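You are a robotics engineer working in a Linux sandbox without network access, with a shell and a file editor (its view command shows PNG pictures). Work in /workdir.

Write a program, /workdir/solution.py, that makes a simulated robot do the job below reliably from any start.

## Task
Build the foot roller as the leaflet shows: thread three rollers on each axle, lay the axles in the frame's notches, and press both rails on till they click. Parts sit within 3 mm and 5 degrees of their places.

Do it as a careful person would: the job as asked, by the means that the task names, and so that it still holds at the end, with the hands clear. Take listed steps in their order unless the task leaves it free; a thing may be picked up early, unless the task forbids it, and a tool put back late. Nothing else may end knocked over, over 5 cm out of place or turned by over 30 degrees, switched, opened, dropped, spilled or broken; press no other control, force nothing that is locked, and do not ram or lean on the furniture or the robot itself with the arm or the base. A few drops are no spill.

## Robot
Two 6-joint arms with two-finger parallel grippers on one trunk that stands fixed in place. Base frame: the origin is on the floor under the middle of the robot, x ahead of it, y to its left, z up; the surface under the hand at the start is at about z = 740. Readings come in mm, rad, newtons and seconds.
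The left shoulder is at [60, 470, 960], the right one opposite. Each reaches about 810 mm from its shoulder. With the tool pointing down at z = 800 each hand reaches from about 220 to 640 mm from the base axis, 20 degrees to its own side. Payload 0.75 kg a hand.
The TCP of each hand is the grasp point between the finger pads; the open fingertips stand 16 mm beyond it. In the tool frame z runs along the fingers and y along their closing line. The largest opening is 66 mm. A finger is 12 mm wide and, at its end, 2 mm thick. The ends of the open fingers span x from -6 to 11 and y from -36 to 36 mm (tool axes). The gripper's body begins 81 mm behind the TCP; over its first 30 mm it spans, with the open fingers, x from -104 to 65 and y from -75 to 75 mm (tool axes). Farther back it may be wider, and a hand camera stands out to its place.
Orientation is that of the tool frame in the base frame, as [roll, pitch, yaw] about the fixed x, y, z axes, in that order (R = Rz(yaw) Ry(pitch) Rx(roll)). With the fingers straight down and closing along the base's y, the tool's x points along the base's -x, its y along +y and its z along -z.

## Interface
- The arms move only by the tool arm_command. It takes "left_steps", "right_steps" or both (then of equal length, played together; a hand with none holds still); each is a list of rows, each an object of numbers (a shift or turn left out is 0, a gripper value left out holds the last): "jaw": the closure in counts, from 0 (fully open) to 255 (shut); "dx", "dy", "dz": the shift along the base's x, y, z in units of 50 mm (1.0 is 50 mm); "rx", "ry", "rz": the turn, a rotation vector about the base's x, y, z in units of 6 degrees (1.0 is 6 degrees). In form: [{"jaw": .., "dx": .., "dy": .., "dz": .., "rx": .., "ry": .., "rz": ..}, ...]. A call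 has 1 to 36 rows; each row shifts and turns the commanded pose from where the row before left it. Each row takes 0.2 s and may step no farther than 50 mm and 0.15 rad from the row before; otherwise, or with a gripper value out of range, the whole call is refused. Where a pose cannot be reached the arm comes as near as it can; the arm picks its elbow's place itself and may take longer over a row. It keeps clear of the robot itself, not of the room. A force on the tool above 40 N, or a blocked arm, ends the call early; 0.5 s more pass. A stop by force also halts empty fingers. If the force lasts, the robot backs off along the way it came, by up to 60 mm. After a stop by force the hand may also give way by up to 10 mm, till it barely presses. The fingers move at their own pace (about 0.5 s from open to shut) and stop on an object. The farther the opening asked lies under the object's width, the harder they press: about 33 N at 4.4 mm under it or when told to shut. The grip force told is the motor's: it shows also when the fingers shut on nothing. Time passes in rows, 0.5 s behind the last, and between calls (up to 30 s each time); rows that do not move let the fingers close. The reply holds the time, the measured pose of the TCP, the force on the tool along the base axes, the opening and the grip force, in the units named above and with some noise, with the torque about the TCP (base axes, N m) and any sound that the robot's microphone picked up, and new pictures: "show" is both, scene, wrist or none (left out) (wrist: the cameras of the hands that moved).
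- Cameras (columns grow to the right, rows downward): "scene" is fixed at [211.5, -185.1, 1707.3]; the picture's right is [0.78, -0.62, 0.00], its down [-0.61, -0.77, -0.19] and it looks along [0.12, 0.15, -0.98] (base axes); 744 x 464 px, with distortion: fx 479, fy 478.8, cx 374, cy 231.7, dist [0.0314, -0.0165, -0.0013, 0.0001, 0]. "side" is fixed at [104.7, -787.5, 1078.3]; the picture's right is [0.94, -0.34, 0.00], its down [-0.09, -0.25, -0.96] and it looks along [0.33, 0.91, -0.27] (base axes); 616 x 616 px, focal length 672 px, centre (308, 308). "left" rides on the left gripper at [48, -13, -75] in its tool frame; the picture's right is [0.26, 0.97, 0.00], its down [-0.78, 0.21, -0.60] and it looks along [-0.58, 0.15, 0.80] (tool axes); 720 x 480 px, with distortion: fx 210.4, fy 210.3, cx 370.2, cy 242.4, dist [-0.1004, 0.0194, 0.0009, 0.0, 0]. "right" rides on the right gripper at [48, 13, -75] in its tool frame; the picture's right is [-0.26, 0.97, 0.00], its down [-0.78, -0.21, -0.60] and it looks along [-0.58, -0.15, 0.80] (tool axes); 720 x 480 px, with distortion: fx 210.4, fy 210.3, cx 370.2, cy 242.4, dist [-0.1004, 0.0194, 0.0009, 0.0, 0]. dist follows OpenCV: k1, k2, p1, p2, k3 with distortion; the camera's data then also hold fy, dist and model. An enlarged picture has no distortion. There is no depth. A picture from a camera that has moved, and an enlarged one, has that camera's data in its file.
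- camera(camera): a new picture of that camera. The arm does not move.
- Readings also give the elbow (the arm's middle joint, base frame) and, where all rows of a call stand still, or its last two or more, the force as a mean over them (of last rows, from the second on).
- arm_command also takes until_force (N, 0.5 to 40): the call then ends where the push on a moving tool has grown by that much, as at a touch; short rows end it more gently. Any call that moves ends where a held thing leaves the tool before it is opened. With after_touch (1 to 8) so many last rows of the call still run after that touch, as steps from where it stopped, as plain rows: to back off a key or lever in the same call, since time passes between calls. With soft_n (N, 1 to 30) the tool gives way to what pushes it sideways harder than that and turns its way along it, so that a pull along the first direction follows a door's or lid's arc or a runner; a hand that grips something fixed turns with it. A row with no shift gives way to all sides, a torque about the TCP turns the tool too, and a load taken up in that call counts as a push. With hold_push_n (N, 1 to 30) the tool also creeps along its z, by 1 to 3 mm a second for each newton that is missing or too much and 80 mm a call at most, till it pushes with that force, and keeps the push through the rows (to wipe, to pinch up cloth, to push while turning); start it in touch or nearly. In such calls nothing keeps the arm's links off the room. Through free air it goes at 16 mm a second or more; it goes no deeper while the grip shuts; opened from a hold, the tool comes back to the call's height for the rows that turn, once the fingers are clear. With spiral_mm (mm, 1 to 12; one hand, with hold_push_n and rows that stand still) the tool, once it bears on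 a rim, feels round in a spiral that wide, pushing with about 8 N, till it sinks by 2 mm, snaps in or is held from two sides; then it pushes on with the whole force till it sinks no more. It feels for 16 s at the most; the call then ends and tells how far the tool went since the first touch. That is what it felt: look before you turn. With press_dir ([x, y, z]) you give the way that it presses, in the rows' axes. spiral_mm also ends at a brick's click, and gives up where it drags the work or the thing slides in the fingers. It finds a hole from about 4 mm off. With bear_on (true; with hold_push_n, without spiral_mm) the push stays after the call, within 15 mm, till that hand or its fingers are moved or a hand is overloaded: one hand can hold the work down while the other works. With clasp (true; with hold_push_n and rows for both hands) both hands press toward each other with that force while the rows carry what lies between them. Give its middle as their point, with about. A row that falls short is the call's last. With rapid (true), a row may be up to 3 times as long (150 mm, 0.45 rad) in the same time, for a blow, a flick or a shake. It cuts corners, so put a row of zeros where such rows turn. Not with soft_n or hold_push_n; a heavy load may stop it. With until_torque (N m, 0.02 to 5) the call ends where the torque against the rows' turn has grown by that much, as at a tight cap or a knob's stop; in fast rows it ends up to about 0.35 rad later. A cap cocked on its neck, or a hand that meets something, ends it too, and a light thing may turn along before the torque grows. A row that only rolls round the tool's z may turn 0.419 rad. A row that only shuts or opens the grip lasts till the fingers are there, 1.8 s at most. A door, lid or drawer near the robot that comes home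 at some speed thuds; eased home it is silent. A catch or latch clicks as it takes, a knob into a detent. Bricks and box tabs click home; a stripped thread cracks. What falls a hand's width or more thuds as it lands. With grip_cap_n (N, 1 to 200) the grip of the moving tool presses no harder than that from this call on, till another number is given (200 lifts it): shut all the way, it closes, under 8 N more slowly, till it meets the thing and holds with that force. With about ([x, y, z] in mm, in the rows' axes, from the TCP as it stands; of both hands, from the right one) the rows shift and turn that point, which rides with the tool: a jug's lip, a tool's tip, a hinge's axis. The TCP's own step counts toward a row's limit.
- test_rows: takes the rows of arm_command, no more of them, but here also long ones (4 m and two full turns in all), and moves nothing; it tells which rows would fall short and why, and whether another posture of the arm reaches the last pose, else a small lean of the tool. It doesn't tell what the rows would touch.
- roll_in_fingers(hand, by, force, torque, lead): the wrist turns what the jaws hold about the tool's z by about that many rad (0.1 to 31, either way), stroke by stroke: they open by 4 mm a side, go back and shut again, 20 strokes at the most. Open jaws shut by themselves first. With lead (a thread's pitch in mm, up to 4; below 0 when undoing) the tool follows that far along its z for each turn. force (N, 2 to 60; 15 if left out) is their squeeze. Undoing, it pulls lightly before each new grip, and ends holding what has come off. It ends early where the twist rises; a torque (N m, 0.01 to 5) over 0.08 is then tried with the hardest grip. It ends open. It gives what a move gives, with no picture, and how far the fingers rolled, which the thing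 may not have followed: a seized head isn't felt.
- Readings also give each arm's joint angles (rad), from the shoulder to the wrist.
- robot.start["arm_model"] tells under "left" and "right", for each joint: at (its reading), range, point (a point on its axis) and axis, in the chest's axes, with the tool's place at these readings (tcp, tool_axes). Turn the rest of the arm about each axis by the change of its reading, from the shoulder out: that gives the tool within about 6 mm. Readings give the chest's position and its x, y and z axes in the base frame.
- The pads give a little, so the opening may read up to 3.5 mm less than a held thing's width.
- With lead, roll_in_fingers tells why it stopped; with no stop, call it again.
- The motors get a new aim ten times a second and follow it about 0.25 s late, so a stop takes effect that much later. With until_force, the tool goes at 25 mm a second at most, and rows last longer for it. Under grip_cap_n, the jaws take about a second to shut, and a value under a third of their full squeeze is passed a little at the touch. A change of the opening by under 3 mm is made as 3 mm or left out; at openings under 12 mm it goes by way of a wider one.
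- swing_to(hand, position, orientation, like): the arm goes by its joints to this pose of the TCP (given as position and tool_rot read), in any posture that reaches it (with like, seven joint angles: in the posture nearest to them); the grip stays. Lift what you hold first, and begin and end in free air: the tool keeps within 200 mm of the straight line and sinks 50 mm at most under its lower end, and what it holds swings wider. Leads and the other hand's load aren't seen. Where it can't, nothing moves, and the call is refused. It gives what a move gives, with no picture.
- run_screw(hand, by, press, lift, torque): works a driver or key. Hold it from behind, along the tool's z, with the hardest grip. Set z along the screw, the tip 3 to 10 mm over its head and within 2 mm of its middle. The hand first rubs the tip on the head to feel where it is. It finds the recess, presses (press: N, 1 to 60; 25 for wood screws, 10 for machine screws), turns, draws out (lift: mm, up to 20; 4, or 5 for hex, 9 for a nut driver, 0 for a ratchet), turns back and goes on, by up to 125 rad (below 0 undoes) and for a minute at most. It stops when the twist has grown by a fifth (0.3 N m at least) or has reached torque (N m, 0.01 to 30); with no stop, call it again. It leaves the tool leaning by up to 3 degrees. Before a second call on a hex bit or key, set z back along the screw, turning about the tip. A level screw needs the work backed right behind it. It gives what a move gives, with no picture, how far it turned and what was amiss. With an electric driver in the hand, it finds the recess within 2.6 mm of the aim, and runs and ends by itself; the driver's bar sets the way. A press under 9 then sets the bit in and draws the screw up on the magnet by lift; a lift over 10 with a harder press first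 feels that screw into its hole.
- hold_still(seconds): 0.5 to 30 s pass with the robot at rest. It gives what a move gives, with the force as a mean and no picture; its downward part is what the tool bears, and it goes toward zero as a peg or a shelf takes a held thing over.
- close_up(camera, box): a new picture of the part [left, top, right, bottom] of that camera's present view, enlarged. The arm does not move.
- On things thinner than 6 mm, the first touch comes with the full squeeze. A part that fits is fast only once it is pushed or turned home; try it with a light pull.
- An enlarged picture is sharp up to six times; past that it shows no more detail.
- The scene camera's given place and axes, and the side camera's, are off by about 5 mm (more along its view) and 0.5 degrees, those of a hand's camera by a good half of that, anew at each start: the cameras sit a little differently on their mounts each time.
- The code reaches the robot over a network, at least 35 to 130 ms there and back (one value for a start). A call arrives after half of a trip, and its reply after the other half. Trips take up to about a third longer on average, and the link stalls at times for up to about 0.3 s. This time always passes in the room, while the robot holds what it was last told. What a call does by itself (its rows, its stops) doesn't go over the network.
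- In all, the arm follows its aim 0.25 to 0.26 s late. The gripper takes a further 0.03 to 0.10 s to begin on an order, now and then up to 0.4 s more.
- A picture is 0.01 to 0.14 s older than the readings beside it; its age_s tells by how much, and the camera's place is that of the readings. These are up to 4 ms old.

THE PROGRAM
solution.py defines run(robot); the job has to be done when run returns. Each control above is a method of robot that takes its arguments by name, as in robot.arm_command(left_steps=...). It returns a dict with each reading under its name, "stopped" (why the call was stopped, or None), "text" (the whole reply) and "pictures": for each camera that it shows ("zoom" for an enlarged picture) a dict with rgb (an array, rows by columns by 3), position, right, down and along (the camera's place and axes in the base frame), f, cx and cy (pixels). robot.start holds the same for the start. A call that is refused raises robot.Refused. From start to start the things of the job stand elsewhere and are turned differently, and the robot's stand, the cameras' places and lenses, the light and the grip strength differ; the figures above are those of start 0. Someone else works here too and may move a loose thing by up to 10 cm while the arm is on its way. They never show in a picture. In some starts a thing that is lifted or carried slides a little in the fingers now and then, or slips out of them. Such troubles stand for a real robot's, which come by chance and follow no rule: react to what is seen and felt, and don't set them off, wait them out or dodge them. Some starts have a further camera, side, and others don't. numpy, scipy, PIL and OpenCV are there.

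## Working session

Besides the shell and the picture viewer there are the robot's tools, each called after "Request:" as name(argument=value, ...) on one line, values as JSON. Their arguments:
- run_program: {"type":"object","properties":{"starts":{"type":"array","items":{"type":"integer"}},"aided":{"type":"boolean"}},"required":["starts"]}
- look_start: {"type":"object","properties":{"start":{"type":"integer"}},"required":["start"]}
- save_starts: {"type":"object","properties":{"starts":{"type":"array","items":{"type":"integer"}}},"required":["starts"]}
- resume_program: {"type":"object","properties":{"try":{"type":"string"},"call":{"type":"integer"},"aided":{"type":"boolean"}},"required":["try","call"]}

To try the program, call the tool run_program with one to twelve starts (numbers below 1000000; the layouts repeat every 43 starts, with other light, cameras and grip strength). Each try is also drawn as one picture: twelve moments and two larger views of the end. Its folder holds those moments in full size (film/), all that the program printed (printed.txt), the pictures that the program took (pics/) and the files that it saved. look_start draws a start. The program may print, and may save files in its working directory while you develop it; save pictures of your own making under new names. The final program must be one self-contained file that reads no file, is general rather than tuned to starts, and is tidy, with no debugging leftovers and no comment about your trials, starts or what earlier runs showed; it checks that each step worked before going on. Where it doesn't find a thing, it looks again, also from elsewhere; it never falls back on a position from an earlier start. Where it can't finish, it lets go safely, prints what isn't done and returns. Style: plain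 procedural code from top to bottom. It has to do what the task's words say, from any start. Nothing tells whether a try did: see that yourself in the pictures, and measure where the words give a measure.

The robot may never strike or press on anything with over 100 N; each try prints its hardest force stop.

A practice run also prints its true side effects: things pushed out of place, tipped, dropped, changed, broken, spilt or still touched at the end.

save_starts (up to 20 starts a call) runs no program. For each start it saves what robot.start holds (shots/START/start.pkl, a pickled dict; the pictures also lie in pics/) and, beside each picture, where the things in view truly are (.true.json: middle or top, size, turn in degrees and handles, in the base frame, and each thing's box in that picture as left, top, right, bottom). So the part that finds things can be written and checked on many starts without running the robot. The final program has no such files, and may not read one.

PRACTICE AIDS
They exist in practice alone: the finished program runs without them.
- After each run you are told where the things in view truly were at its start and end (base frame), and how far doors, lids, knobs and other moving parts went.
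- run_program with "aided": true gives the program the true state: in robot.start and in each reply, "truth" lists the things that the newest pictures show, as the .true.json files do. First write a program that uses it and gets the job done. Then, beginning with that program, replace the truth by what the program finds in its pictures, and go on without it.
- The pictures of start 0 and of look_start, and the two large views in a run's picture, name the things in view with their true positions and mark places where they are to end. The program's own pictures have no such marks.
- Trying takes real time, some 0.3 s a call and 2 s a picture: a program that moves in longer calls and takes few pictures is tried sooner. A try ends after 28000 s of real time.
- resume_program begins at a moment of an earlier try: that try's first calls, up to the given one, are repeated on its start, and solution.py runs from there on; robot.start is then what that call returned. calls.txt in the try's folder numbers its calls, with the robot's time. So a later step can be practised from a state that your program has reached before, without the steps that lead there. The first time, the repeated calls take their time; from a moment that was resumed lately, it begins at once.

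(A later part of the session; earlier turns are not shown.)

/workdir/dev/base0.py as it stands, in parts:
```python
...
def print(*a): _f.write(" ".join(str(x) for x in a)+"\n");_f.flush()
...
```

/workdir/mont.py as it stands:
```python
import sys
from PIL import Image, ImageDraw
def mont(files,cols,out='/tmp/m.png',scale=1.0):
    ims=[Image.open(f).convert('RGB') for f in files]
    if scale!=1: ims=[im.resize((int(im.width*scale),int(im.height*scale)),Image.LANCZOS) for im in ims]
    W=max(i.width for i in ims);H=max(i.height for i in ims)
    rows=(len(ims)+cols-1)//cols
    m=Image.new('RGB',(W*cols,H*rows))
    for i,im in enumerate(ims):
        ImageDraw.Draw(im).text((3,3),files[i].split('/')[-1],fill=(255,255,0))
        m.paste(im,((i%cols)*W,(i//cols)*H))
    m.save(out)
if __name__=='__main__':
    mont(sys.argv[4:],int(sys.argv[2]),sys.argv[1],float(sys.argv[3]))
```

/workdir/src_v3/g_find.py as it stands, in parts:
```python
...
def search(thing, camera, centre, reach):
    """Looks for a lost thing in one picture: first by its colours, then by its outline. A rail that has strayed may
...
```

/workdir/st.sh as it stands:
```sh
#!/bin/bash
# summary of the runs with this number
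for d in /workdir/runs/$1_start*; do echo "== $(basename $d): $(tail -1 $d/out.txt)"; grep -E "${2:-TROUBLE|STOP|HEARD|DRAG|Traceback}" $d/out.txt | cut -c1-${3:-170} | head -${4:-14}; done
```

Request:
run_program(starts=[46,52,71,57], aided=true)

```text
start 46: the program ran to its end; ended at 1352 s after 983 calls; force stops 1, the hardest at 40 N; side effects: none; picture: runs/034_start46/film.png
truly, at the start (base frame, mm): roller frame middle [398.0, -150.0, 766.0], turned -90.0 degrees; roller axle middle [370.0, -281.0, 762.0], turned -90.0 degrees; ribbed roller middle [302.0, 175.0, 768.0], turned -90.0 degrees; knobbly roller middle [302.0, 105.0, 768.0], turned -90.0 degrees; ribbed roller middle [380.0, 175.0, 768.0], turned -90.0 degrees; roller axle middle [370.0, -321.0, 762.0], turned -90.0 degrees; knobbly roller middle [380.0, 105.0, 768.0], turned -90.0 degrees; smooth roller middle [458.0, 175.0, 768.0], turned -90.0 degrees; knobbly roller middle [380.0, 35.0, 768.0], turned -90.0 degrees; roller axle middle [370.0, -357.0, 762.0], turned -90.0 degrees; ribbed roller middle [458.0, 105.0, 768.0], turned -90.0 degrees; knobbly roller middle [458.0, 35.0, 768.0], turned -90.0 degrees; ribbed roller middle [302.0, 35.0, 768.0], turned -90.0 degrees; keeper rail middle [251.0, -391.0, 747.0], turned 128.0 degrees; keeper rail middle [231.0, -173.0, 747.0], turned -108.0 degrees; leaflet middle [625.0, -129.0, 873.0], turned -91.0 degrees
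truly, at the end (base frame, mm): roller frame middle [399.0, -149.0, 766.0], turned -90.0 degrees; roller axle middle [398.0, -149.0, 779.0], turned -90.0 degrees; ribbed roller middle [353.0, -205.0, 778.0], turned -90.0 degrees; knobbly roller middle [399.0, -94.0, 778.0], turned -90.0 degrees; ribbed roller middle [445.0, -94.0, 778.0], turned -90.0 degrees; roller axle middle [397.0, -205.0, 779.0], turned -90.0 degrees; knobbly roller middle [400.0, -205.0, 778.0], turned 90.0 degrees; smooth roller middle [399.0, -149.0, 778.0], turned -90.0 degrees; knobbly roller middle [353.0, -149.0, 778.0], turned -90.0 degrees; roller axle middle [400.0, -94.0, 779.0], turned -90.0 degrees; ribbed roller middle [446.0, -205.0, 778.0], turned 90.0 degrees; knobbly roller middle [445.0, -149.0, 778.0], turned -90.0 degrees; ribbed roller middle [353.0, -94.0, 778.0], turned -90.0 degrees; keeper rail middle [478.0, -150.0, 792.0], turned 90.0 degrees; keeper rail middle [320.0, -149.0, 792.0], turned -90.0 degrees; star knob middle [285.0, -545.0, 750.0], turned 90.0 degrees
Trouble: the ribbed slipped out of the fingers
Trouble: the axle slipped out of the fingers
Trouble: the axle missed a bore
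Trouble: the axle slipped out of the fingers
Trouble: the axle has slid in its rollers
Trouble: the rail slipped out of the fingers
Trouble: the rail slipped out of the fingers
Trouble: stopped in row 9 (right hand): the force on the tool passed its limit at 40 N (the readings are from after the stop); the commanded pose is now the measured one
Trouble: stopped in row 19 (right hand): the arm was blocked; the commanded pose is now the measured one
Trouble: stopped in row 3 (right hand): the arm was blocked; the commanded pose is now the measured one
The foot roller is built.

start 52: the program ran to its end; ended at 1355 s after 877 calls; force stops 0; side effects: roller rail on the floor; picture: runs/034_start52/film.png
truly, at the start (base frame, mm): roller frame middle [561.0, 61.0, 766.0], turned -88.0 degrees; roller axle middle [520.0, -81.0, 762.0], turned -90.0 degrees; ribbed roller middle [452.0, 375.0, 768.0], turned -90.0 degrees; knobbly roller middle [452.0, 305.0, 768.0], turned -90.0 degrees; ribbed roller middle [530.0, 375.0, 768.0], turned -90.0 degrees; roller axle middle [520.0, -121.0, 762.0], turned -90.0 degrees; knobbly roller middle [530.0, 305.0, 768.0], turned -90.0 degrees; smooth roller middle [608.0, 375.0, 768.0], turned -90.0 degrees; knobbly roller middle [530.0, 235.0, 768.0], turned -90.0 degrees; roller axle middle [520.0, -157.0, 762.0], turned -90.0 degrees; ribbed roller middle [608.0, 305.0, 768.0], turned -90.0 degrees; knobbly roller middle [608.0, 235.0, 768.0], turned -90.0 degrees; ribbed roller middle [452.0, 235.0, 768.0], turned -90.0 degrees; keeper rail middle [354.0, 49.0, 747.0], turned -100.0 degrees; keeper rail middle [408.0, 0.0, 747.0], turned 88.0 degrees; star knob middle [435.0, -345.0, 750.0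], turned 90.0 degrees
truly, at the end (base frame, mm): roller frame middle [442.0, 102.0, 766.0], turned -88.0 degrees; roller axle middle [444.0, 102.0, 779.0], turned 92.0 degrees; ribbed roller middle [399.0, 45.0, 778.0], turned -88.0 degrees; knobbly roller middle [440.0, 156.0, 778.0], turned -88.0 degrees; ribbed roller middle [487.0, 158.0, 778.0], turned -88.0 degrees; roller axle middle [445.0, 47.0, 779.0], turned -88.0 degrees; knobbly roller middle [445.0, 47.0, 778.0], turned -88.0 degrees; smooth roller middle [444.0, 102.0, 778.0], turned -88.0 degrees; knobbly roller middle [397.0, 100.0, 778.0], turned -88.0 degrees; roller axle middle [439.0, 156.0, 779.0], turned 92.0 degrees; ribbed roller middle [492.0, 49.0, 778.0], turned -88.0 degrees; knobbly roller middle [490.0, 104.0, 778.0], turned -88.0 degrees; ribbed roller middle [394.0, 155.0, 778.0], turned -88.0 degrees; keeper rail middle [146.0, 212.0, 46.0], turned -135.0 degrees; keeper rail middle [363.0, 99.0, 792.0], turned 92.0 degrees; stack weight middle [410.0, -480.0, 746.0], turned -87.0 degrees
Trouble: the frame is no longer where it was
Trouble: the axle slipped out of the fingers
Trouble: the rail slipped out of the fingers
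Trouble: something is in the way of the left hand
Trouble: the rail slipped out of the fingers
Trouble: the rail cannot be found
Trouble: the rail cannot be brought to its place
Trouble: the rail is no longer where it was
Trouble: the rail cannot be brought to its place
Trouble: the rail cannot be brought to its place
Trouble: the rail cannot be brought to its place
Trouble: the rail is no longer where it was
Trouble: the rail cannot be brought to its place
Trouble: the rail cannot be brought to its place
enough

start 71: the program ran to its end; ended at 1481 s after 987 calls; force stops 1, the hardest at 40 N; side effects: roller rail on the floor; picture: runs/034_start71/film.png
truly, at the start (base frame, mm): roller frame middle [566.0, -68.0, 766.0], turned -93.0 degrees; roller axle middle [520.0, -231.0, 762.0], turned -90.0 degrees; ribbed roller middle [452.0, 225.0, 768.0], turned -90.0 degrees; knobbly roller middle [452.0, 155.0, 768.0], turned -90.0 degrees; ribbed roller middle [530.0, 225.0, 768.0], turned -90.0 degrees; roller axle middle [520.0, -271.0, 762.0], turned -90.0 degrees; knobbly roller middle [530.0, 155.0, 768.0], turned -90.0 degrees; smooth roller middle [608.0, 225.0, 768.0], turned -90.0 degrees; knobbly roller middle [530.0, 85.0, 768.0], turned -90.0 degrees; roller axle middle [520.0, -307.0, 762.0], turned -90.0 degrees; ribbed roller middle [608.0, 155.0, 768.0], turned -90.0 degrees; knobbly roller middle [608.0, 85.0, 768.0], turned -90.0 degrees; ribbed roller middle [452.0, 85.0, 768.0], turned -90.0 degrees; keeper rail middle [352.0, 87.0, 747.0], turned -105.0 degrees; keeper rail middle [360.0, -230.0, 747.0], turned 101.0 degrees; cover plate middle [570.0, 580.0, 802.0], turned -90.0 degrees
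truly, at the end (base frame, mm): roller frame middle [451.0, -101.0, 766.0], turned -95.0 degrees; roller axle middle [451.0, -101.0, 779.0], turned 85.0 degrees; ribbed roller middle [493.0, -160.0, 778.0], turned 85.0 degrees; knobbly roller middle [455.0, -46.0, 778.0], turned -95.0 degrees; ribbed roller middle [502.0, -50.0, 778.0], turned -95.0 degrees; roller axle middle [448.0, -156.0, 779.0], turned 85.0 degrees; knobbly roller middle [447.0, -155.0, 778.0], turned 85.0 degrees; smooth roller middle [450.0, -101.0, 778.0], turned -95.0 degrees; knobbly roller middle [404.0, -97.0, 778.0], turned -95.0 degrees; roller axle middle [456.0, -46.0, 779.0], turned -95.0 degrees; ribbed roller middle [401.0, -152.0, 778.0], turned 85.0 degrees; knobbly roller middle [497.0, -105.0, 778.0], turned -95.0 degrees; ribbed roller middle [410.0, -42.0, 778.0], turned -95.0 degrees; keeper rail middle [373.0, -95.0, 792.0], turned 85.0 degrees; keeper rail middle [-122.0, -436.0, 8.0], turned 54.0 degrees; star knob middle [435.0, -495.0, 750.0], turned 90.0 degrees
Trouble: the smooth slipped out of the fingers
Trouble: stopped in row 2 (left hand): the force on the tool passed its limit at 40 N (the readings are from after the stop); the commanded pose is now the measured one
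Trouble: the axle slipped out of the fingers
Trouble: the rail slipped out of the fingers
Trouble: the rail slipped out of the fingers
Trouble: the rail slipped out of the fingers
Trouble: the rail cannot be found
Trouble: the rail did not come between the fingers
Trouble: the rail slipped out of the fingers
Trouble: the rail cannot be brought to its place
Trouble: the rail cannot be brought to its place
Trouble: the rail did not come between the fingers
Trouble: the rail cannot be brought to its place
Trouble: the rail cannot be brought to its place
enough

start 57: the program ran to its end; ended at 865 s after 600 calls; force stops 0; side effects: roller is still touched; picture: runs/034_start57/film.png
truly, at the start (base frame, mm): roller frame middle [556.0, -72.0, 766.0], turned -91.0 degrees; roller axle middle [520.0, -231.0, 762.0], turned -90.0 degrees; ribbed roller middle [452.0, 225.0, 768.0], turned -90.0 degrees; knobbly roller middle [452.0, 155.0, 768.0], turned -90.0 degrees; ribbed roller middle [530.0, 225.0, 768.0], turned -90.0 degrees; roller axle middle [520.0, -271.0, 762.0], turned -90.0 degrees; knobbly roller middle [530.0, 155.0, 768.0], turned -90.0 degrees; smooth roller middle [608.0, 225.0, 768.0], turned -90.0 degrees; knobbly roller middle [530.0, 85.0, 768.0], turned -90.0 degrees; roller axle middle [520.0, -307.0, 762.0], turned -90.0 degrees; ribbed roller middle [608.0, 155.0, 768.0], turned -90.0 degrees; knobbly roller middle [608.0, 85.0, 768.0], turned -90.0 degrees; ribbed roller middle [452.0, 85.0, 768.0], turned -90.0 degrees; keeper rail middle [351.0, 198.0, 747.0], turned -105.0 degrees; keeper rail middle [406.0, -99.0, 747.0], turned -93.0 degrees; pulley wheel middle [540.0, 765.0, 749.0], turned 90.0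 degrees
truly, at the end (base frame, mm): roller frame middle [532.0, -104.0, 766.0], turned -90.0 degrees; roller axle middle [577.0, 85.0, 767.0], turned -90.0 degrees; ribbed roller middle [173.0, 470.0, 921.0], turned 18.0 degrees; knobbly roller middle [576.0, 225.0, 768.0], turned -90.0 degrees; ribbed roller middle [622.0, 225.0, 768.0], turned -90.0 degrees; roller axle middle [568.0, 155.0, 767.0], turned -90.0 degrees; knobbly roller middle [568.0, 155.0, 768.0], turned -90.0 degrees; smooth roller middle [576.0, 85.0, 768.0], turned -90.0 degrees; knobbly roller middle [530.0, 85.0, 768.0], turned -90.0 degrees; roller axle middle [576.0, 225.0, 767.0], turned 90.0 degrees; ribbed roller middle [616.0, 155.0, 768.0], turned -90.0 degrees; knobbly roller middle [622.0, 85.0, 768.0], turned -90.0 degrees; ribbed roller middle [530.0, 225.0, 768.0], turned -90.0 degrees; keeper rail middle [351.0, 198.0, 747.0], turned -105.0 degrees; keeper rail middle [406.0, -99.0, 747.0], turned -93.0 degrees; star knob middle [435.0, -495.0, 750.0], turned 90.0 degrees
Trouble: the axle slipped out of the fingers
Trouble: the axle slipped out of the fingers
Trouble: the axle did not come between the fingers
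Trouble: the axle did not come between the fingers
Trouble: the left hand did not get where it was sent
Trouble: the left hand did not get where it was sent
Trouble: the left hand did not get where it was sent
Trouble: the left hand did not get where it was sent
Trouble: the left hand did not get where it was sent
Trouble: the left hand did not get where it was sent
Trouble: the left hand did not get where it was sent
Trouble: the left hand did not get where it was sent
Trouble: the left hand did not get where it was sent
Trouble: the left hand did not get where it was sent
enough
```

```bash
cd /workdir && ./st.sh 034 'TROUBLE|STOP|HEARD|DRAG|Traceback|INJECT|   at ' 190 34
```

```text
== 034_start46: 983 END cpu 110
161 INJECT ribbed None
164 TROUBLE the ribbed slipped out of the fingers | command < command < drive < move < travel < bring_over < lay < move_roller < thread_axles
260 INJECT axle None
261 HEARD thud
263 TROUBLE the axle slipped out of the fingers | command < command < drive < move < travel < bring_over < skewer < thread_axles
476 TROUBLE the axle missed a bore | skewer < thread_axles
534 INJECT axle ('ribbed', 'knobbly', 'ribbed')
537 TROUBLE the axle slipped out of the fingers | command < command < drive < move < travel < bring_over < seat < lay_axles
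570 TROUBLE the axle has slid in its rollers | seat < lay_axles
800 INJECT rail None
803 TROUBLE the rail slipped out of the fingers | command < command < drive < move < pick_up < fetch < fetch < seat < fit_rails
869 HEARD snap
884 INJECT rail None
887 TROUBLE the rail slipped out of the fingers | command < command < drive < move < pick_up < fetch < fetch < seat < fit_rails
909 STOP stopped in row 9 (right hand): the force on the tool passed its limit at 40 N (the readings are from after the stop); the commanded pose is now the measured one
909 TROUBLE stopped in row 9 (right hand): the force on the tool passed its limit at 40 N (the readings are from after the stop); the commanded pose is now the measured one | command < comma
911 STOP stopped in row 19 (right hand): the arm was blocked; the commanded pose is now the measured one
911 TROUBLE stopped in row 19 (right hand): the arm was blocked; the commanded pose is now the measured one | command < command < drive < move < travel < park < stand_back
912 STOP stopped in row 3 (right hand): the arm was blocked; the commanded pose is now the measured one
912 TROUBLE stopped in row 3 (right hand): the arm was blocked; the commanded pose is now the measured one | command < command < drive < move < travel < park < stand_back
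978 HEARD snap
== 034_start52: 877 END cpu 238
446 DRAG [-28.3 28.3 0. ] 688.5180191967233 1.1077340491215084
451 TROUBLE the frame is no longer where it was | confirm < grasp < take_hold < draw_frame_near < lay_axles
455 DRAG [-30. 0. 0.] 671.1989938634521 1.0973967270149632
579 INJECT axle ('ribbed', 'knobbly', 'ribbed')
582 TROUBLE the axle slipped out of the fingers | command < command < drive < move < pick_up < fetch < fetch < seat < lay_axles
658 INJECT rail None
661 TROUBLE the rail slipped out of the fingers | command < command < drive < move < travel < bring_over < seat < fit_rails
719 HEARD snap
722 DRAG [-40. 0. 0.] 675.9219426503277 0.943906093129109
758 TROUBLE something is in the way of the left hand | settle < hover < seat < fit_rails
760 INJECT rail None
761 HEARD thud, thud
763 TROUBLE the rail slipped out of the fingers | command < command < drive < move < travel < bring_over < seat < fit_rails
779 TROUBLE the rail cannot be found | find_lost < survey
791 DRAG [-70. 0. 0.] 645.4746369045849 1.3286591750428776
803 TROUBLE the rail cannot be brought to its place | fetch < fetch < seat < fit_rails
815 TROUBLE the rail is no longer where it was | confirm < grasp < take_hold < pick_up < fetch < fetch < seat < fit_rails
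830 TROUBLE the rail cannot be brought to its place | fetch < fetch < seat < fit_rails
835 TROUBLE the rail cannot be brought to its place | fetch < fetch < seat < fit_rails
840 TROUBLE the rail cannot be brought to its place | fetch < fetch < seat < fit_rails
850 TROUBLE the rail is no longer where it was | confirm < grasp < take_hold < pick_up < fetch < fetch < seat < fit_rails
865 TROUBLE the rail cannot be brought to its place | fetch < fetch < seat < fit_rails
877 TROUBLE the rail cannot be brought to its place | fetch < fetch < seat < fit_rails
== 034_start57: 600 END cpu 77
244 INJECT axle None
247 TROUBLE the axle slipped out of the fingers | command < command < drive < move < travel < hand_over < fetch < fetch < skewer < thread_axles
350 INJECT axle None
353 TROUBLE the axle slipped out of the fingers | command < command < drive < move < travel < hand_over < fetch < fetch < skewer < thread_axles
514 DRAG [-20. -34.6 0. ] 673.9800379386526 1.092458471265666
563 TROUBLE the axle did not come between the fingers | grasp < hand_over < fetch < fetch < seat < lay_axles
585 TROUBLE the axle did not come between the fingers | grasp < hand_over < fetch < fetch < seat < lay_axles
591 TROUBLE the left hand did not get where it was sent | move < travel < hand_over < fetch < fetch < seat < lay_axles
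592 TROUBLE the left hand did not get where it was sent | move < travel < park < stand_back
593 TROUBLE the left hand did not get where it was sent | move < travel < park < stand_back
594 TROUBLE the left hand did not get where it was sent | move < travel < park < stand_back
595 TROUBLE the left hand did not get where it was sent | move < travel < park < stand_back
596 TROUBLE the left hand did not get where it was sent | move < travel < park < stand_back
597 TROUBLE the left hand did not get where it was sent | move < travel < park < stand_back
598 TROUBLE the left hand did not get where it was sent | move < travel < park < stand_back
599 TROUBLE the left hand did not get where it was sent | move < travel < park < stand_back
600 TROUBLE the left hand did not get where it was sent | move < travel < park < stand_back
== 034_start71: 987 END cpu 218
118 INJECT smooth None
121 TROUBLE the smooth slipped out of the fingers | command < command < drive < move < travel < bring_over < lay < move_roller < thread_axles
137 STOP stopped in row 2 (left hand): the force on the tool passed its limit at 40 N (the readings are from after the stop); the commanded pose is now the measured one
137 TROUBLE stopped in row 2 (left hand): the force on the tool passed its limit at 40 N (the readings are from after the stop); the commanded pose is now the measured one | command < comman
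500 DRAG [-86.9 -23.3 0. ] 681.3791274578164 1.095253546302428
598 INJECT axle ('knobbly', 'smooth', 'knobbly')
601 TROUBLE the axle slipped out of the fingers | command < command < drive < move < travel < bring_over < seat < lay_axles
712 INJECT rail None
715 TROUBLE the rail slipped out of the fingers | command < command < drive < move < pick_up < fetch < fetch < seat < fit_rails
730 STOP stopped in row 5 (right hand): the held thing left the tool; the commanded pose is now the measured one
731 TROUBLE the rail slipped out of the fingers | command < command < drive < move < pick_up < fetch < fetch < seat < fit_rails
747 STOP stopped in row 21 (right hand): the held thing left the tool; the commanded pose is now the measured one
747 HEARD thud
748 TROUBLE the rail slipped out of the fingers | command < command < drive < move < travel < bring_over < seat < fit_rails
770 TROUBLE the rail cannot be found | find_lost < survey
795 TROUBLE the rail did not come between the fingers | grasp < take_hold < pick_up < fetch < fetch < seat < fit_rails
824 INJECT rail None
827 TROUBLE the rail slipped out of the fingers | command < command < drive < move < travel < bring_over < seat < fit_rails
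832 TROUBLE the rail cannot be brought to its place | fetch < fetch < seat < fit_rails
912 HEARD snap
915 DRAG [-35. 0. 0.] 616.8887401552417 0.9345045235673992
930 TROUBLE the rail cannot be brought to its place | fetch < fetch < seat < fit_rails
953 TROUBLE the rail did not come between the fingers | grasp < take_hold < pick_up < fetch < fetch < seat < fit_rails
972 TROUBLE the rail cannot be brought to its place | fetch < fetch < seat < fit_rails
987 TROUBLE the rail cannot be brought to its place | fetch < fetch < seat < fit_rails
```

```bash
cd /workdir && awk '$1>=535 && $1<=600' runs/034_start57/out.txt | cut -c1-210 | head -90
```

```text
537 look 123 left f210 *fin:35/37 *fin:11/38 rac:36/39 fra:46/46 rai:50/56 kno:24/25 kno:35/36 smo:30/32 kno:13/15 kno:23/25 rib:13/13 rib:15/17 axl:4/4
544 grasp left axle miss [1. 0.3 0.7] gap 38.8
548 look 124 scene f2455 rac:67/67 fra:87/90 rai:137/137 rai:105/108 *kno:0/18 kno:12/12 *rib:0/6 *rib:0/40 axl:7/8 *axl:0/6
549 look 125 left f210 *fin:5/25 *fin:5/24 *fin:2/2 fra:22/27 sta:23/26 rai:31/32 rai:12/16 *kno:0/44 *rib:25/59 *rib:0/2 *axl:1/2
549 TRUE axle [577.0, 85.0, 767.0] -90.0 90 est-true [-247.3 -88.3 98.3] hd -1.3 pitch -0.6
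550 look 126 scene f2455 rac:68/68 fra:92/97 rai:151/151 rai:106/108 *kno:0/6 kno:14/14 *rib:10/25 axl:7/8 *axl:0/3
550 look 127 left f210 *fin:5/26 *fin:5/24 *fin:2/2 fra:27/32 sta:23/26 rai:35/36 rai:12/16 *kno:3/38 *rib:27/57 *rib:1/2 *axl:1/5
550 TRUE axle [577.0, 85.0, 767.0] -90.0 90 est-true [-247.4 -89.6 95.7] hd -4.3 pitch -6.7
554 look 128 right f210 *fin:15/23 *fin:1/10 *fin:27/27 *fin:34/34 rac:30/36 fra:64/66 rai:12/28 rai:20/27 kno:3/3 *kno:0/22 smo:7/7 kno:7/7 *rib:2/11 *rib:0/21 axl:4/4 *axl:1/3
554 look 129 right f210 *fin:15/23 *fin:1/7 *fin:27/27 *fin:34/34 rac:30/36 fra:64/66 rai:13/28 rai:19/25 kno:3/3 *kno:0/23 smo:7/7 kno:7/7 *rib:3/10 *rib:0/24 axl:4/4 *axl:1/3
558 look 130 right f210 *fin:10/32 *fin:0/9 *fin:38/38 *fin:34/35 rac:29/32 fra:50/52 rai:26/26 rai:6/13 kno:4/4 *kno:0/31 smo:7/8 kno:11/11 *rib:4/18 *rib:0/27 axl:3/3
558 look 131 right f210 *fin:10/32 *fin:0/9 *fin:37/37 *fin:34/35 rac:29/32 fra:49/51 rai:25/25 rai:7/14 kno:4/4 *kno:0/28 smo:7/8 kno:11/11 *rib:5/16 *rib:3/27 axl:3/3
562 grasp right axle miss [-0.3 -0.9 -1.4] gap 0.0
563 TROUBLE the axle did not come between the fingers | grasp < hand_over < fetch < fetch < seat < lay_axles
563 CKPT trouble cpu 65
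567 CKPT lay cpu 65
567 offsets [ -0.5 -46.4 45.4]
567 PLAN axle cost 5.4 take left[238. 497. 965. -0. -0. 20.] off -34 put right[ 448. -162. 785. 180. 0. 24.] off -0 give left[ 208. 79. 868. -180. 25. 24.] off -34 right[418. -80. 868. 0. 25. 24.] off -0
570 look 132 scene f2455 *fin:4/4 rac:68/68 fra:88/91 rai:140/140 rai:108/111 *kno:0/25 kno:12/12 *rib:2/9 *rib:0/26 axl:7/8 *axl:0/5
571 look 133 left f210 *fin:13/17 *fin:14/22 *fin:2/2 rac:6/6 fra:43/47 sta:23/26 rai:30/34 rai:15/23 *kno:0/32 *rib:46/75 *rib:3/9 *axl:1/7
571 TRUE axle [577.0, 85.0, 767.0] -90.0 90 est-true [-245.2 -85.5 88.6] hd -2.3 pitch -6.7
572 look 134 scene f2476 *fin:5/6 rac:70/70 fra:88/90 rai:141/142 rai:107/111 *kno:0/15 kno:14/14 *rib:7/13 *rib:0/26 axl:4/6 *axl:0/3
572 look 135 left f210 *fin:13/18 *fin:13/20 *fin:2/2 rac:6/6 fra:54/57 sta:24/26 rai:37/41 rai:15/23 *kno:0/20 *rib:46/62 *rib:4/16 *axl:1/9
572 TRUE axle [577.0, 85.0, 767.0] -90.0 90 est-true [-246.1 -91.3 76. ] hd -11.1 pitch -23.6
577 look 136 right f210 *fin:11/22 *fin:0/6 *fin:26/27 *fin:34/35 rac:36/36 fra:74/76 rai:24/36 rai:21/26 kno:4/4 *kno:0/26 smo:6/6 kno:8/8 *rib:10/11 *rib:0/37 axl:3/3 *axl:0/4
577 look 137 right f210 *fin:11/22 *fin:0/6 *fin:26/27 *fin:34/35 rac:36/36 fra:74/78 rai:26/37 rai:21/26 kno:4/4 *kno:0/26 smo:6/6 kno:8/8 *rib:9/9 *rib:0/35 axl:3/3 *axl:0/2
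580 look 138 right f210 *fin:14/31 *fin:0/8 *fin:37/38 *fin:31/35 rac:33/33 fra:45/47 rai:29/29 rai:4/9 kno:6/6 *kno:0/50 smo:8/8 kno:13/14 *rib:11/14 *rib:2/33 axl:3/3
580 look 139 right f210 *fin:13/31 *fin:0/7 *fin:37/38 *fin:31/35 rac:33/33 fra:46/48 rai:29/29 rai:4/9 kno:6/6 *kno:0/41 smo:8/8 kno:13/14 *rib:12/14 *rib:2/32 axl:3/3
584 grasp right axle miss [-0.8 -0.5 -0.4] gap 0.0
585 TROUBLE the axle did not come between the fingers | grasp < hand_over < fetch < fetch < seat < lay_axles
585 CKPT trouble cpu 74
589 CKPT lay cpu 74
589 offsets [ -0.5 -47.3 45.8]
589 PLAN axle cost 5.6 take left[159. 510. 975. -3. -0. 6.] off -34 put right[ 448. -162. 785. 180. 0. 24.] off -0 give left[ 208. 79. 868. -180. 25. 24.] off -34 right[418. -80. 868. 0. 25. 24.] off -0
591 TROUBLE the left hand did not get where it was sent | move < travel < hand_over < fetch < fetch < seat < lay_axles
591 CKPT trouble cpu 77
592 TROUBLE the left hand did not get where it was sent | move < travel < park < stand_back
592 CKPT trouble cpu 77
593 TROUBLE the left hand did not get where it was sent | move < travel < park < stand_back
593 CKPT trouble cpu 77
594 TROUBLE the left hand did not get where it was sent | move < travel < park < stand_back
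594 CKPT trouble cpu 77
595 TROUBLE the left hand did not get where it was sent | move < travel < park < stand_back
595 CKPT trouble cpu 77
596 TROUBLE the left hand did not get where it was sent | move < travel < park < stand_back
596 CKPT trouble cpu 77
597 TROUBLE the left hand did not get where it was sent | move < travel < park < stand_back
597 CKPT trouble cpu 77
598 TROUBLE the left hand did not get where it was sent | move < travel < park < stand_back
598 CKPT trouble cpu 77
599 TROUBLE the left hand did not get where it was sent | move < travel < park < stand_back
599 CKPT trouble cpu 77
600 TROUBLE the left hand did not get where it was sent | move < travel < park < stand_back
600 CKPT trouble cpu 77
600 END cpu 77
```

```bash
cd /workdir && awk '$1>=340 && $1<=545' runs/034_start57/out.txt | grep -v ' look ' | cut -c1-200 | head -90; sed -n '535,550p' runs/034_start57/calls.txt | cut -c1-200
```

```text
349 grasp right axle miss [-0.3 0.4 1. ] gap 6.8
350 INJECT axle None
353 at [ 508.4 -266.4 840.9]
353 TROUBLE the axle slipped out of the fingers | command < command < drive < move < travel < hand_over < fetch < fetch < skewer < thread_axles
353 CKPT trouble cpu 38
357 search axle scene 165 1.57/0.87@[ 527. -273. 763. -2. 0.]
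357 CKPT thread cpu 39
357 PLAN axle cost 6.4 take right[ 465. -272. 773. -1. 0. -12.] off -24 put left[ 352. 153. 775. -180. 0. 12.] off 24 give right[ 383. -140. 870. 20. 38. -12.] off -24 left[424. 142. 869. 20. -38. 12.
367 grasp right axle miss [-0.3 0.3 -0.3] gap 6.8
372 TRUE axle [395.0, 0.0, 861.0] 109.0 89 est-true [ 4.1 -1.9 -0.4] hd 18.7 pitch -0.9
381 grasp left axle miss [-0.1 -0.5 0.2] gap 6.8
388 post [ 409.5 -132.6 892.9 84.7 0. -38. ] 3.5
392 TRUE axle [416.0, 154.0, 819.0] -89.0 92 est-true [ 4.2 -2.3 -0.3] hd 179.1 pitch 1.3
397 TRUE axle [419.0, 154.0, 768.0] -91.0 90 est-true [ 5.7 -2.6 -0.5] hd 179.6 pitch -0.4
402 over 0 [ 0.2 -1.3 0.4 -0.1 0.1 0.1]
403 x -96 [ 0.2 0.1 -1.3 -0.1 -0.2 -0. ] [-8.7 8.1 2.4]
404 x -81 [ 1.3 -0.7 -0. -0.3 -0.1 -0.1] [-9.6 8.4 1.5]
405 x -67 [-3.3 1.4 0.3 0.3 0.3 -0.1] [ 0.7 -0.8 2.4]
406 x -52 [ 1.8 -0.1 -0.2 -0.2 -0.2 0.1] [-10.1 8.2 2.7]
407 x -37 [ 1.5 -0.7 0.3 -0.2 -0.1 -0.1] [-8.5 6.4 2.7]
408 x -22 [-0.8 -0.3 0.9 -0.2 0.2 0.1] [-11.4 8.1 2.3]
409 x -8 [-0.1 -0.6 -0.3 0.1 -0. -0.1] [-10.1 6.5 2.5]
412 TRUE axle [521.0, 155.0, 767.0] -90.0 90 est-true [ 6.4 -3. 1. ] hd -0.2 pitch 0.2
412 TRUE ribbed [622.0, 155.0, 768.0] -90.0 90 est-true [ 4.5 -3.3 0.4] hd -0.2 pitch 0.2
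412 TRUE knobbly [576.0, 155.0, 768.0] -90.0 90 est-true [ 4.3 -3.2 0.2] hd -0.2 pitch 0.2
412 TRUE ribbed [530.0, 155.0, 768.0] -90.0 90 est-true [ 4.3 -3.1 0. ] hd -0.2 pitch 0.3
412 CKPT thread cpu 44
420 push -41.97837250016683 [ 0.6 0.7 -0.9 -0.2 0. -0.2]
421 push -37.97837250016683 [0.3 0.1 0.3 0.1 0.1 0. ]
422 push -35.97837250016683 [-0.6 -0. 0.3 0. 0. -0.1]
428 TRUE axle [575.0, 155.0, 767.0] -90.0 90 est-true [ 5.7 -3.2 1.2] hd -0.3 pitch 0.2
428 TRUE ribbed [622.0, 155.0, 768.0] -90.0 90 est-true [ 4.3 -3.3 0.4] hd -0.2 pitch 0.2
428 TRUE knobbly [576.0, 155.0, 768.0] -90.0 90 est-true [ 4.2 -3.1 0.2] hd -0.2 pitch 0.2
428 TRUE ribbed [530.0, 155.0, 768.0] -90.0 90 est-true [ 4.2 -3.1 0. ] hd -0.2 pitch 0.3
428 CKPT thread cpu 45
434 push -28.0 [-0.5 -1.3 -0.2 -0.1 -0.2 -0.2]
435 push -24.0 [-0.6 -0.1 -0.1 -0.2 -0.1 -0. ]
436 push -22.0 [-2.3 -0.3 -0.2 -0.1 0.1 0. ]
439 TRUE ribbed [622.0, 225.0, 768.0] -90.0 90 est-true [ 5.3 -3.4 0.3] hd -0.2 pitch 0.2
439 TRUE knobbly [576.0, 225.0, 768.0] -90.0 90 est-true [ 4.6 -3.2 0.1] hd -0.2 pitch 0.2
439 TRUE ribbed [530.0, 225.0, 768.0] -90.0 90 est-true [ 5.2 -3.1 -0.1] hd -0.2 pitch 0.2
439 PLAN axle cost 6.6 take right[ 462. -310. 772. -0. 0. -12.] off -24 put left[ 352. 223. 775. -180. 0. 12.] off 24 give right[ 383. -140. 870. 20. 38. -12.] off -24 left[424. 142. 869. 20. -38. 12.
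450 grasp right axle miss [-0.5 -0.5 0. ] gap 6.8
455 TRUE axle [394.0, 1.0, 860.0] -71.0 89 est-true [ 4. -0.9 -1.7] hd 18.5 pitch -0.7
464 grasp left axle miss [ 1.1 -0.6 0.6] gap 6.5
471 post [422.6 -62.7 892.8 87.2 0. -38. ] 3.5
475 TRUE axle [417.0, 222.0, 820.0] 93.0 92 est-true [ 3.5 -2.6 -0.6] hd 179.4 pitch 0.6
482 TRUE axle [419.0, 226.0, 769.0] 92.0 91 est-true [ 4.7 -2.8 -0.3] hd 179.8 pitch 0.7
487 over 0 [-0.2 0.3 0.5 -0. -0. 0.1]
488 x -97 [ 0.3 -0.3 -0.7 0.1 0.2 0. ] [-8.2 7.2 1.3]
489 x -82 [-0.7 -0.5 -1. 0.1 -0.1 0.3] [-8.8 5.9 1.9]
490 x -68 [ 2.3 0.3 0.2 -0.1 -0.1 0.2] [-9.2 6.6 2.1]
491 x -53 [ 0.4 0.3 0.7 -0.2 -0. 0.2] [-10.4 6.3 2.8]
492 x -39 [-1.3 0. 0.1 -0.2 0.1 -0.3] [-10. 6.4 2.3]
493 x -24 [-0.8 0. -0.1 -0. -0. 0.2] [-11.2 7.2 2.3]
494 x -10 [ 0.9 -0.7 0.2 -0.1 0. -0. ] [-11.1 7.3 2.4]
497 TRUE axle [520.0, 225.0, 767.0] 90.0 90 est-true [ 5.8 -2.4 0.8] hd -0.2 pitch 0.3
497 TRUE ribbed [622.0, 225.0, 768.0] -90.0 90 est-true [ 5.1 -3. 0.3] hd -0.2 pitch 0.2
497 TRUE knobbly [576.0, 225.0, 768.0] -90.0 90 est-true [ 4.4 -2.9 0.1] hd -0.2 pitch 0.2
497 TRUE ribbed [530.0, 225.0, 768.0] -90.0 90 est-true [ 4.8 -2.7 -0.1] hd -0.2 pitch 0.3
497 CKPT thread cpu 51
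506 push -41.61284436345211 [-1.7 -1.3 -0.8 0.1 -0.3 -0.3]
507 push -37.61284436345211 [-0.5 -0.5 -0.1 -0.1 -0.2 0. ]
508 push -35.61284436345211 [ 0.4 -0.2 -0.5 -0.1 0.3 -0.2]
514 TRUE axle [576.0, 225.0, 767.0] 90.0 90 est-true [ 5.1 -2.8 1.1] hd -0.2 pitch 0.2
514 TRUE ribbed [622.0, 225.0, 768.0] -90.0 90 est-true [ 4.4 -3. 0.3] hd -0.2 pitch 0.2
514 TRUE knobbly [576.0, 225.0, 768.0] -90.0 90 est-true [ 4.2 -2.9 0. ] hd -0.2 pitch 0.2
514 TRUE ribbed [530.0, 225.0, 768.0] -90.0 90 est-true [ 4.6 -2.8 -0.1] hd -0.2 pitch 0.3
514 CKPT lay cpu 52
514 DRAG [-20. -34.6 0. ] 673.9800379386526 1.092458471265666
524 grasp right frame miss [ 0.3 -0.5 -1.2] gap 15.8
529 TRUE frame [532.0, -104.0, 766.0] -90.0 0 est-true [ 4.2 -3.1 0.1] hd -89.9 pitch 0.0
529 offsets [ -0.6 -46.6 45.3]
529 PLAN axle cost 8.6 take left[ 458. 152. 773. -180. -0. 24.] off -34 put right[ 448. -162. 785. 180. 0. 24.] off -0 give left[ 208. 79. 868. -180. 25. 24.] off -34 right[418. -80. 868. 0. 25. 24.] 
544 grasp left axle miss [1. 0.3 0.7] gap 38.8
535 742.3 s arm_command
536 743.3 s arm_command
537 743.3 s camera
538 744.8 s arm_command
539 745.8 s arm_command
540 746.7 s arm_command
541 747.6 s arm_command
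542 748.6 s arm_command
543 749.5 s arm_command
544 751.2 s arm_command
545 753.1 s arm_command
546 754.5 s arm_command
547 758.5 s arm_command
548 758.5 s close_up
549 758.9 s camera
550 759.1 s close_up
```

```bash
cd /workdir && python3 mont.py /tmp/m.jpg 2 0.7 runs/034_start57/look12{2,3,4,5}.jpg
```

```text
(no output)
```

View /tmp/m.jpg

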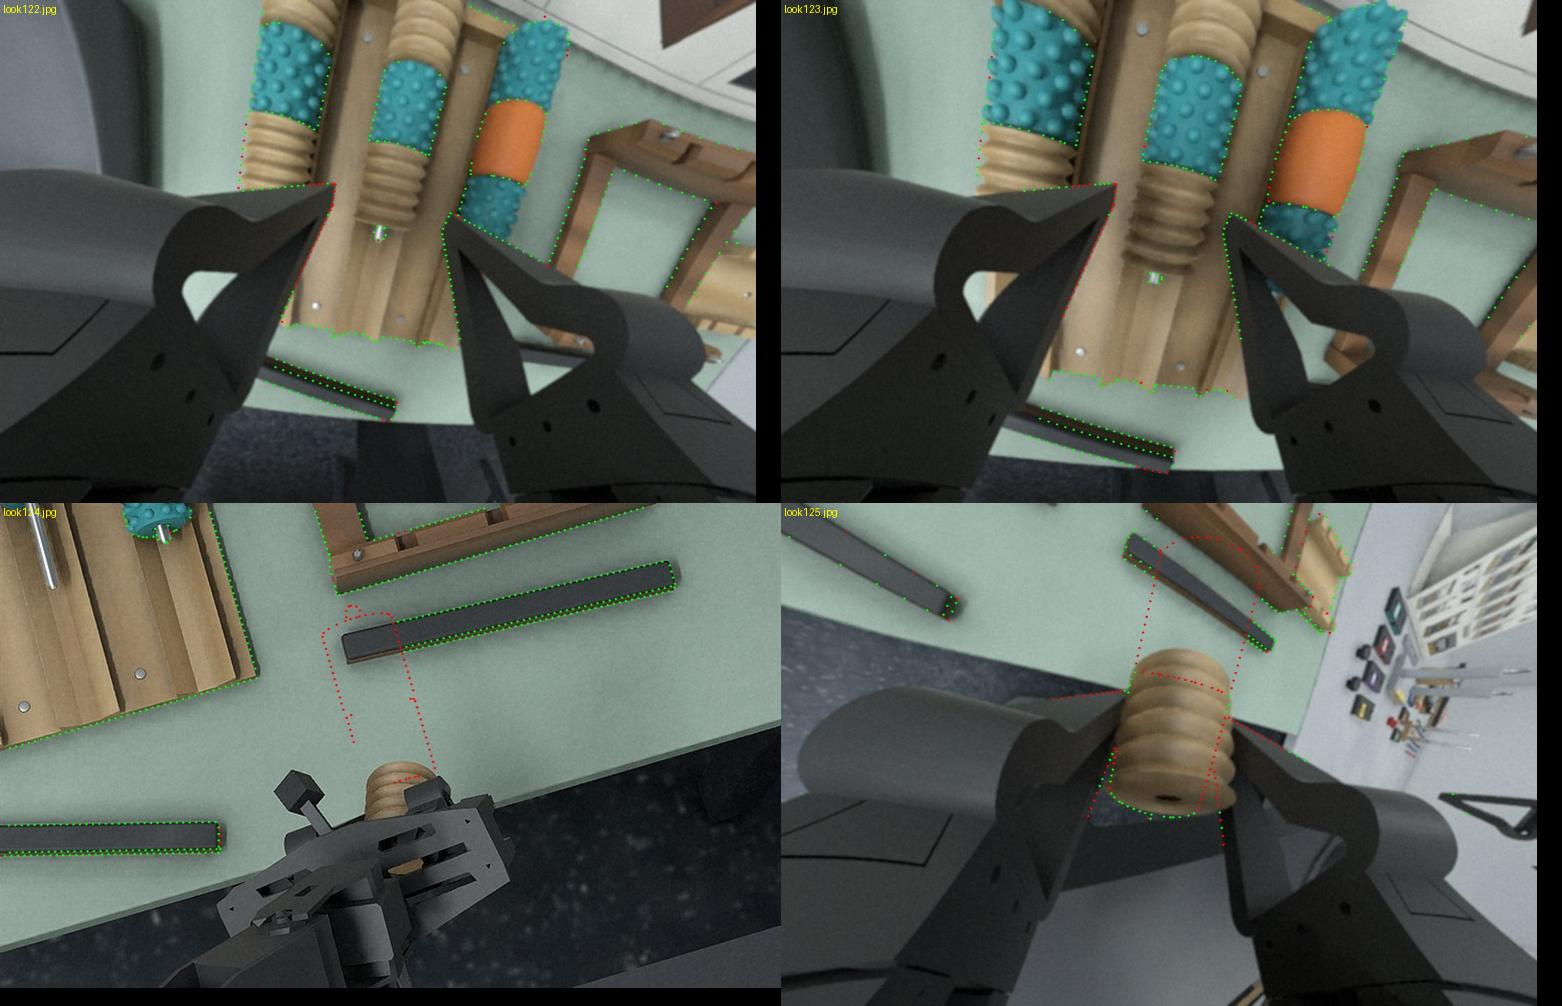

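```bash
cd /workdir && cat > dev/q7.py <<'E'
import sys,glob,re
for pat in sys.argv[1:]:
  for d in sorted(glob.glob('runs/%s_start*'%pat)):
    L=open(d+'/out.txt').read().splitlines(); lay=False; out=[]
    for i,l in enumerate(L):
        if 'CKPT lay' in l: lay=True
        if 'CKPT rail' in l: lay=False
        if lay and 'PLAN axle' in l:
            m=re.search(r'cost (\S+) take (\w+)\[([^\]]*)\] off (\S+) put (\w+)\[([^\]]*)\] off (\S+)',l)
            t=[x for x in L[i+1:i+40] if 'TRUE axle' in x][:1]
            tl=re.search(r'\] (\S+) (\S+) est',t[0]).group(2) if t and 'est' in t[0] else '?'
            a=m.group(3).split()
            out.append('%s %s%s(x%s p%s)>%s%s t%s'%(m.group(1),m.group(2)[0],m.group(4),a[0][:-1],a[5][:-1],m.group(5)[0],m.group(7),tl))
    print(d[5:],' | '.join(out))
E
python3 dev/q7.py 029 030 032 033 034 | cut -c1-220
```

```text
029_start10 8.5 l-34(x404 p24)>r-0 t94 | 6.3 r0(x406 p-36)>r0 t89 | 4.9 l0(x447 p-24)>l0 t90
029_start19 8.0 l34(x504 p12)>r0 t98 | 3.0 r0(x384 p-12)>r0 t90 | 2.7 l0(x383 p-12)>l0 t90
029_start23 6.7 l0(x357 p-36)>l0 t90 | 4.6 l0(x393 p-24)>l0 t90 | 3.6 l0(x395 p-24)>l0 t90
029_start3 8.1 l34(x506 p12)>r0 t91 | 2.8 r0(x384 p-12)>r0 t91 | 3.3 l0(x385 p-12)>l0 t90
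029_start5 3.3 l0(x483 p-12)>l0 t90 | 2.6 l0(x484 p-12)>l0 t90 | 2.2 l0(x484 p-12)>l0 t90
029_start9 2.8 l0(x538 p-12)>l0 t90 | 2.2 l0(x537 p-12)>l0 t90 | 2.0 l0(x581 p-0)>l0 t90
030_start55 2.5 l0(x539 p-12)>l0 t90 | 2.1 l0(x537 p-12)>l0 t90 | 2.0 l0(x539 p-12)>l0 t90
030_start58 8.5 l-34(x456 p24)>r-0 t83 | 9.4 l-34(x455 p24)>r-0 t94 | 5.7 l0(x461 p-36)>l0 t90
030_start65 4.1 l0(x488 p-12)>l0 t90 | 2.8 l0(x488 p-12)>l0 t90 | 2.2 l0(x490 p-12)>l0 t90
030_start68 8.7 l-34(x444 p12)>r-0 t83 | 5.0 l0(x446 p-24)>l0 t90 | 5.0 l0(x445 p-24)>l0 t90 | 3.6 l0(x447 p-24)>l0 t90 | 2.2 l0(x272 p-24)>l0 t90
030_start75 2.8 l0(x539 p-12)>l0 t90 | 2.6 l0(x540 p-12)>l0 t90 | 2.1 l0(x541 p-12)>l0 t90
030_start78 2.8 l0(x486 p-12)>l0 t90 | 2.2 l0(x486 p-12)>l0 t90 | 1.8 l0(x528 p-0)>l0 t90
030_start80 8.9 l0(x491 p24)>r34 t91 | 9.6 l-46(x444 p24)>r-0 t95 | 6.9 l0(x461 p-36)>l0 t90
030_start84 5.0 l0(x438 p-24)>l0 t90 | 3.6 l0(x438 p-24)>l0 t90 | 2.9 l0(x480 p-12)>l0 t95 | 2.9 l0(x486 p-12)>l0 t95
032_start43 4.9 l0(x395 p-24)>l0 t90 | 3.3 l0(x438 p-12)>l0 t91 | 2.6 l0(x437 p-12)>l0 t90
032_start46 
032_start49 5.9 l0(x443 p-24)>l0 t90 | 3.8 l0(x483 p-12)>l0 t86 | 3.8 l0(x485 p-12)>l0 t86 | 7.0 l0(x258 p-11)>l0 t86 | 1.9 l0(x268 p-13)>l0 t91 | 4.8 l0(x431 p24)>l0 t88 | 6.9 l0(x390 p-39)>l0 t88 | 7.5 l0(x393 p-39)>l0
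032_start60 8.6 l-34(x399 p12)>r-0 t98 | 4.2 l0(x399 p-24)>l0 t90 | 6.2 l0(x442 p-12)>l0 t90 | 3.0 l0(x441 p-12)>l0 t90
033_start46 
033_start50 5.8 l0(x455 p-24)>l0 t90 | 3.6 l0(x494 p-12)>l0 t90 | 7.3 l0(x428 p-23)>l0 t90 | 2.5 l0(x493 p-12)>l0 t89
033_start52 2.7 l0(x544 p-12)>l0 t90 | 2.1 l0(x543 p-12)>l0 t84 | 2.2 l0(x544 p-12)>l0 t84 | 1.5 l0(x589 p0)>l0 t90
033_start57 8.6 l-34(x459 p24)>r-0 t96 | 9.2 l-34(x458 p24)>r-0 t93 | 4.9 l0(x499 p-24)>l0 t? | 5.1 r0(x444 p23)>r0 t? | 9.2 r0(x459 p18)>l46 t? | 10.3 r-34(x415 p24)>l-0 t83 | 13.7 r0(x392 p-49)>l34 t83 | 12.8 r0(x413 p
033_start66 6.6 l0(x358 p-36)>l0 t91 | 4.6 l0(x397 p-24)>l0 t91 | 3.6 l0(x396 p-24)>l0 t89
033_start71 8.5 l-34(x453 p24)>r-0 t93 | 8.8 l-34(x437 p30)>r-0 t93 | 5.4 l0(x494 p-24)>l0 t91 | 5.5 l0(x478 p-30)>l0 t91 | 6.2 l0(x479 p-30)>l0 t91 | 3.4 l0(x495 p-24)>l0 t89 | 3.4 l0(x494 p-24)>l0 t89 | 4.3 l0(x478 p-3
034_start46 8.3 r-34(x306 p24)>r-34 t87 | 7.5 r-46(x370 p-12)>r-46 t87 | 5.8 r-46(x284 p-14)>l-0 t89 | 8.6 l-46(x335 p12)>r-0 t83 | 2.7 r0(x387 p-12)>r0 t90 | 3.3 l0(x390 p-12)>l0 t90
034_start52 2.8 l0(x544 p-12)>l0 t90 | 2.2 l0(x543 p-12)>l0 t90 | 1.9 l0(x587 p-0)>l0 t85 | 1.9 l0(x586 p-0)>l0 t85
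034_start57 8.6 l-34(x458 p24)>r-0 t90 | 5.4 l-34(x238 p20)>r-0 t90 | 5.6 l-34(x159 p6)>r-0 t?
034_start71 8.5 l-34(x452 p24)>r-0 t95 | 5.4 l0(x495 p-24)>l0 t90 | 5.4 l0(x477 p-30)>l0 t90 | 3.5 l0(x493 p-24)>l0 t90
```

```bash
cd /workdir && cat dev/pl.py && cat dev/ed.py && ls runs/034_start57/film | head -20
```

```text
exec(open('dev/lib.py').read())
OUT=[];import os;ROLL=int(os.environ.get('ROLL',0))
def log(*a):
    if a[0]=='DRAG': OUT.append('DRAG%s(%.0f,%.1f)'%(a[1][:2].round().astype(int),a[2],a[3]))
def nothing(*a,**k): pass
dev_ckpt=dev_truth=dev_plan=park=travel=look=look_round=confirm=settle=loosen=start_afresh=nothing
def world(n):
    set_up(fake(n));T=truth(n)
    get=lambda k:[t for t in T if t['name']==k]
    for h in W['hands']: h['force']=0
    flat=np.ones(6);f=get('roller frame')[0];sm=get('smooth roller')[0]['centre'];o=np.array([sm[0]-508,sm[1]-225,0])
    W['frame']=add_body('frame',FRAME,pose(f['centre'][:2]+[TABLE],(0,0,f['yaw'])),flat,width=16,load=0)
    W['rack']=add_body('rack',RACK,pose(o+[430,155,TABLE]),flat);W['stand']=add_body('stand',STAND,pose(o+[420,-270,TABLE]),flat)
    W['rails']=[add_body('rail',RAILS[0],pose(t['centre'][:2]+[TABLE+7],(0,0,t['yaw'])),flat,**dict(RAIL,roll=ROLL)) for t in get('keeper rail')]
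    W['axles']=[add_body('axle',AXLE,pose(o+[420,y,762]),flat,rethreaded=0,**BARE_AXLE) for y in (-231,-271,-307)]
    K=dict(r='ribbed',k='knobbly',s='smooth')
    W['rollers']=[add_body(K[k],ROLLERS[K[k]],pose((x,y,28)),flat,W['rack'],**ROLLER) for (y,x),k in zip(itertools.product(GROOVES,(-78,0,78)),'rkkkkrrrs')]
    if os.environ.get('STRAY'):
        r=W['rollers'][8];put(r,place(W['rack'])@pose((30,35,30),(0,0,10)),flat);r['strayed']=True
def dev_plan(thing,plan):
    OUT.append('%s:%s%.0f'%(thing['name'][:2],plan['take']['hand']['name'][0]+(plan['put']['hand']['name'][0] if plan['take']['hand'] is not plan['put']['hand'] else ''),plan['cost'])+'E'*bool(abs(plan['take']['grip'][0,1])>.5))
    PL[0]=plan
PL=[0]
def grab(thing,w):
    for h in W['hands']: h['held']=None
    h=w['hand'];put(thing,inv(w['grip']),np.ones(6),h);h['T']=PL[0]['put'].get('tool',DOWN);h['held']=thing;h['grip']=w['grip']
pick_up=grab
def hand_over(thing,plan):
    if 'roll' in thing: thing['roll']=wrapped(thing['roll']+plan['roll'])
    grab(thing,plan['put'])
def take_hold(thing,way):
    h=way['hand'];h['T']=way['tool'];put(thing,between(h,thing),np.ones(6),h)
def move(hand,goal,*a,**k): hand['T']=goal
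def let_go(hand,*a): hand['held']=None
bring_over=hover=look_at_held=check_seat=nothing
def push_along(y,start,end,r,pushed):
    o=ways(None, r, in_groove(start, y), 0, apart=pushed, onward=(in_groove(end, y) - in_groove(start, y))[:3, 3])
    OUT.append('p%.0f'%o[0]['cost']);return o[0]['hand'],end
def press(rail,side):
    o=ways(rail, PRESSING, on_wall(side)@pose((0,0,14)), 0);OUT.append('P%.0f/%.0f'%(o[0]['cost'],np.degrees(np.arccos(min(1,-o[0]['grip'][2,2])))));rail['home']=True
for n in map(int,sys.argv[1:]):
    OUT.clear();world(n);t=time.time()
    try: thread_axles();OUT.append('|');lay_axles();OUT.append('|');fit_rails()
    except Trouble as e: OUT.append(str(e))
    print(n,' '.join(o for o in OUT if o not in('p1','p2')),'%.0fs'%(time.time()-t),flush=True)
def sub(p,a,b,n=1):
    p='/workdir/src/'+p;s=open(p).read();assert s.count(a)>=1 and (n==0 or s.count(a)==n),(p,s.count(a),a);open(p,'w').write(s.replace(a,b))
def redo(p,name,text):
    import re
    p='/workdir/src/'+p;s=open(p).read();m=re.search(r'^def %s\(.*?(?=\n\n\n|\n\Z)'%name,s,re.S|re.M);assert m,name
    t=text.strip('\n');open(p,'w').write(s[:m.start()]+t+s[m.end()+(0 if t else 3):])
00_0s.png
01_35s.png
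02_75s.png
03_110s.png
04_155s.png
05_218s.png
06_304s.png
07_405s.png
08_550s.png
09_645s.png
10_754s.png
11_865s.png
```

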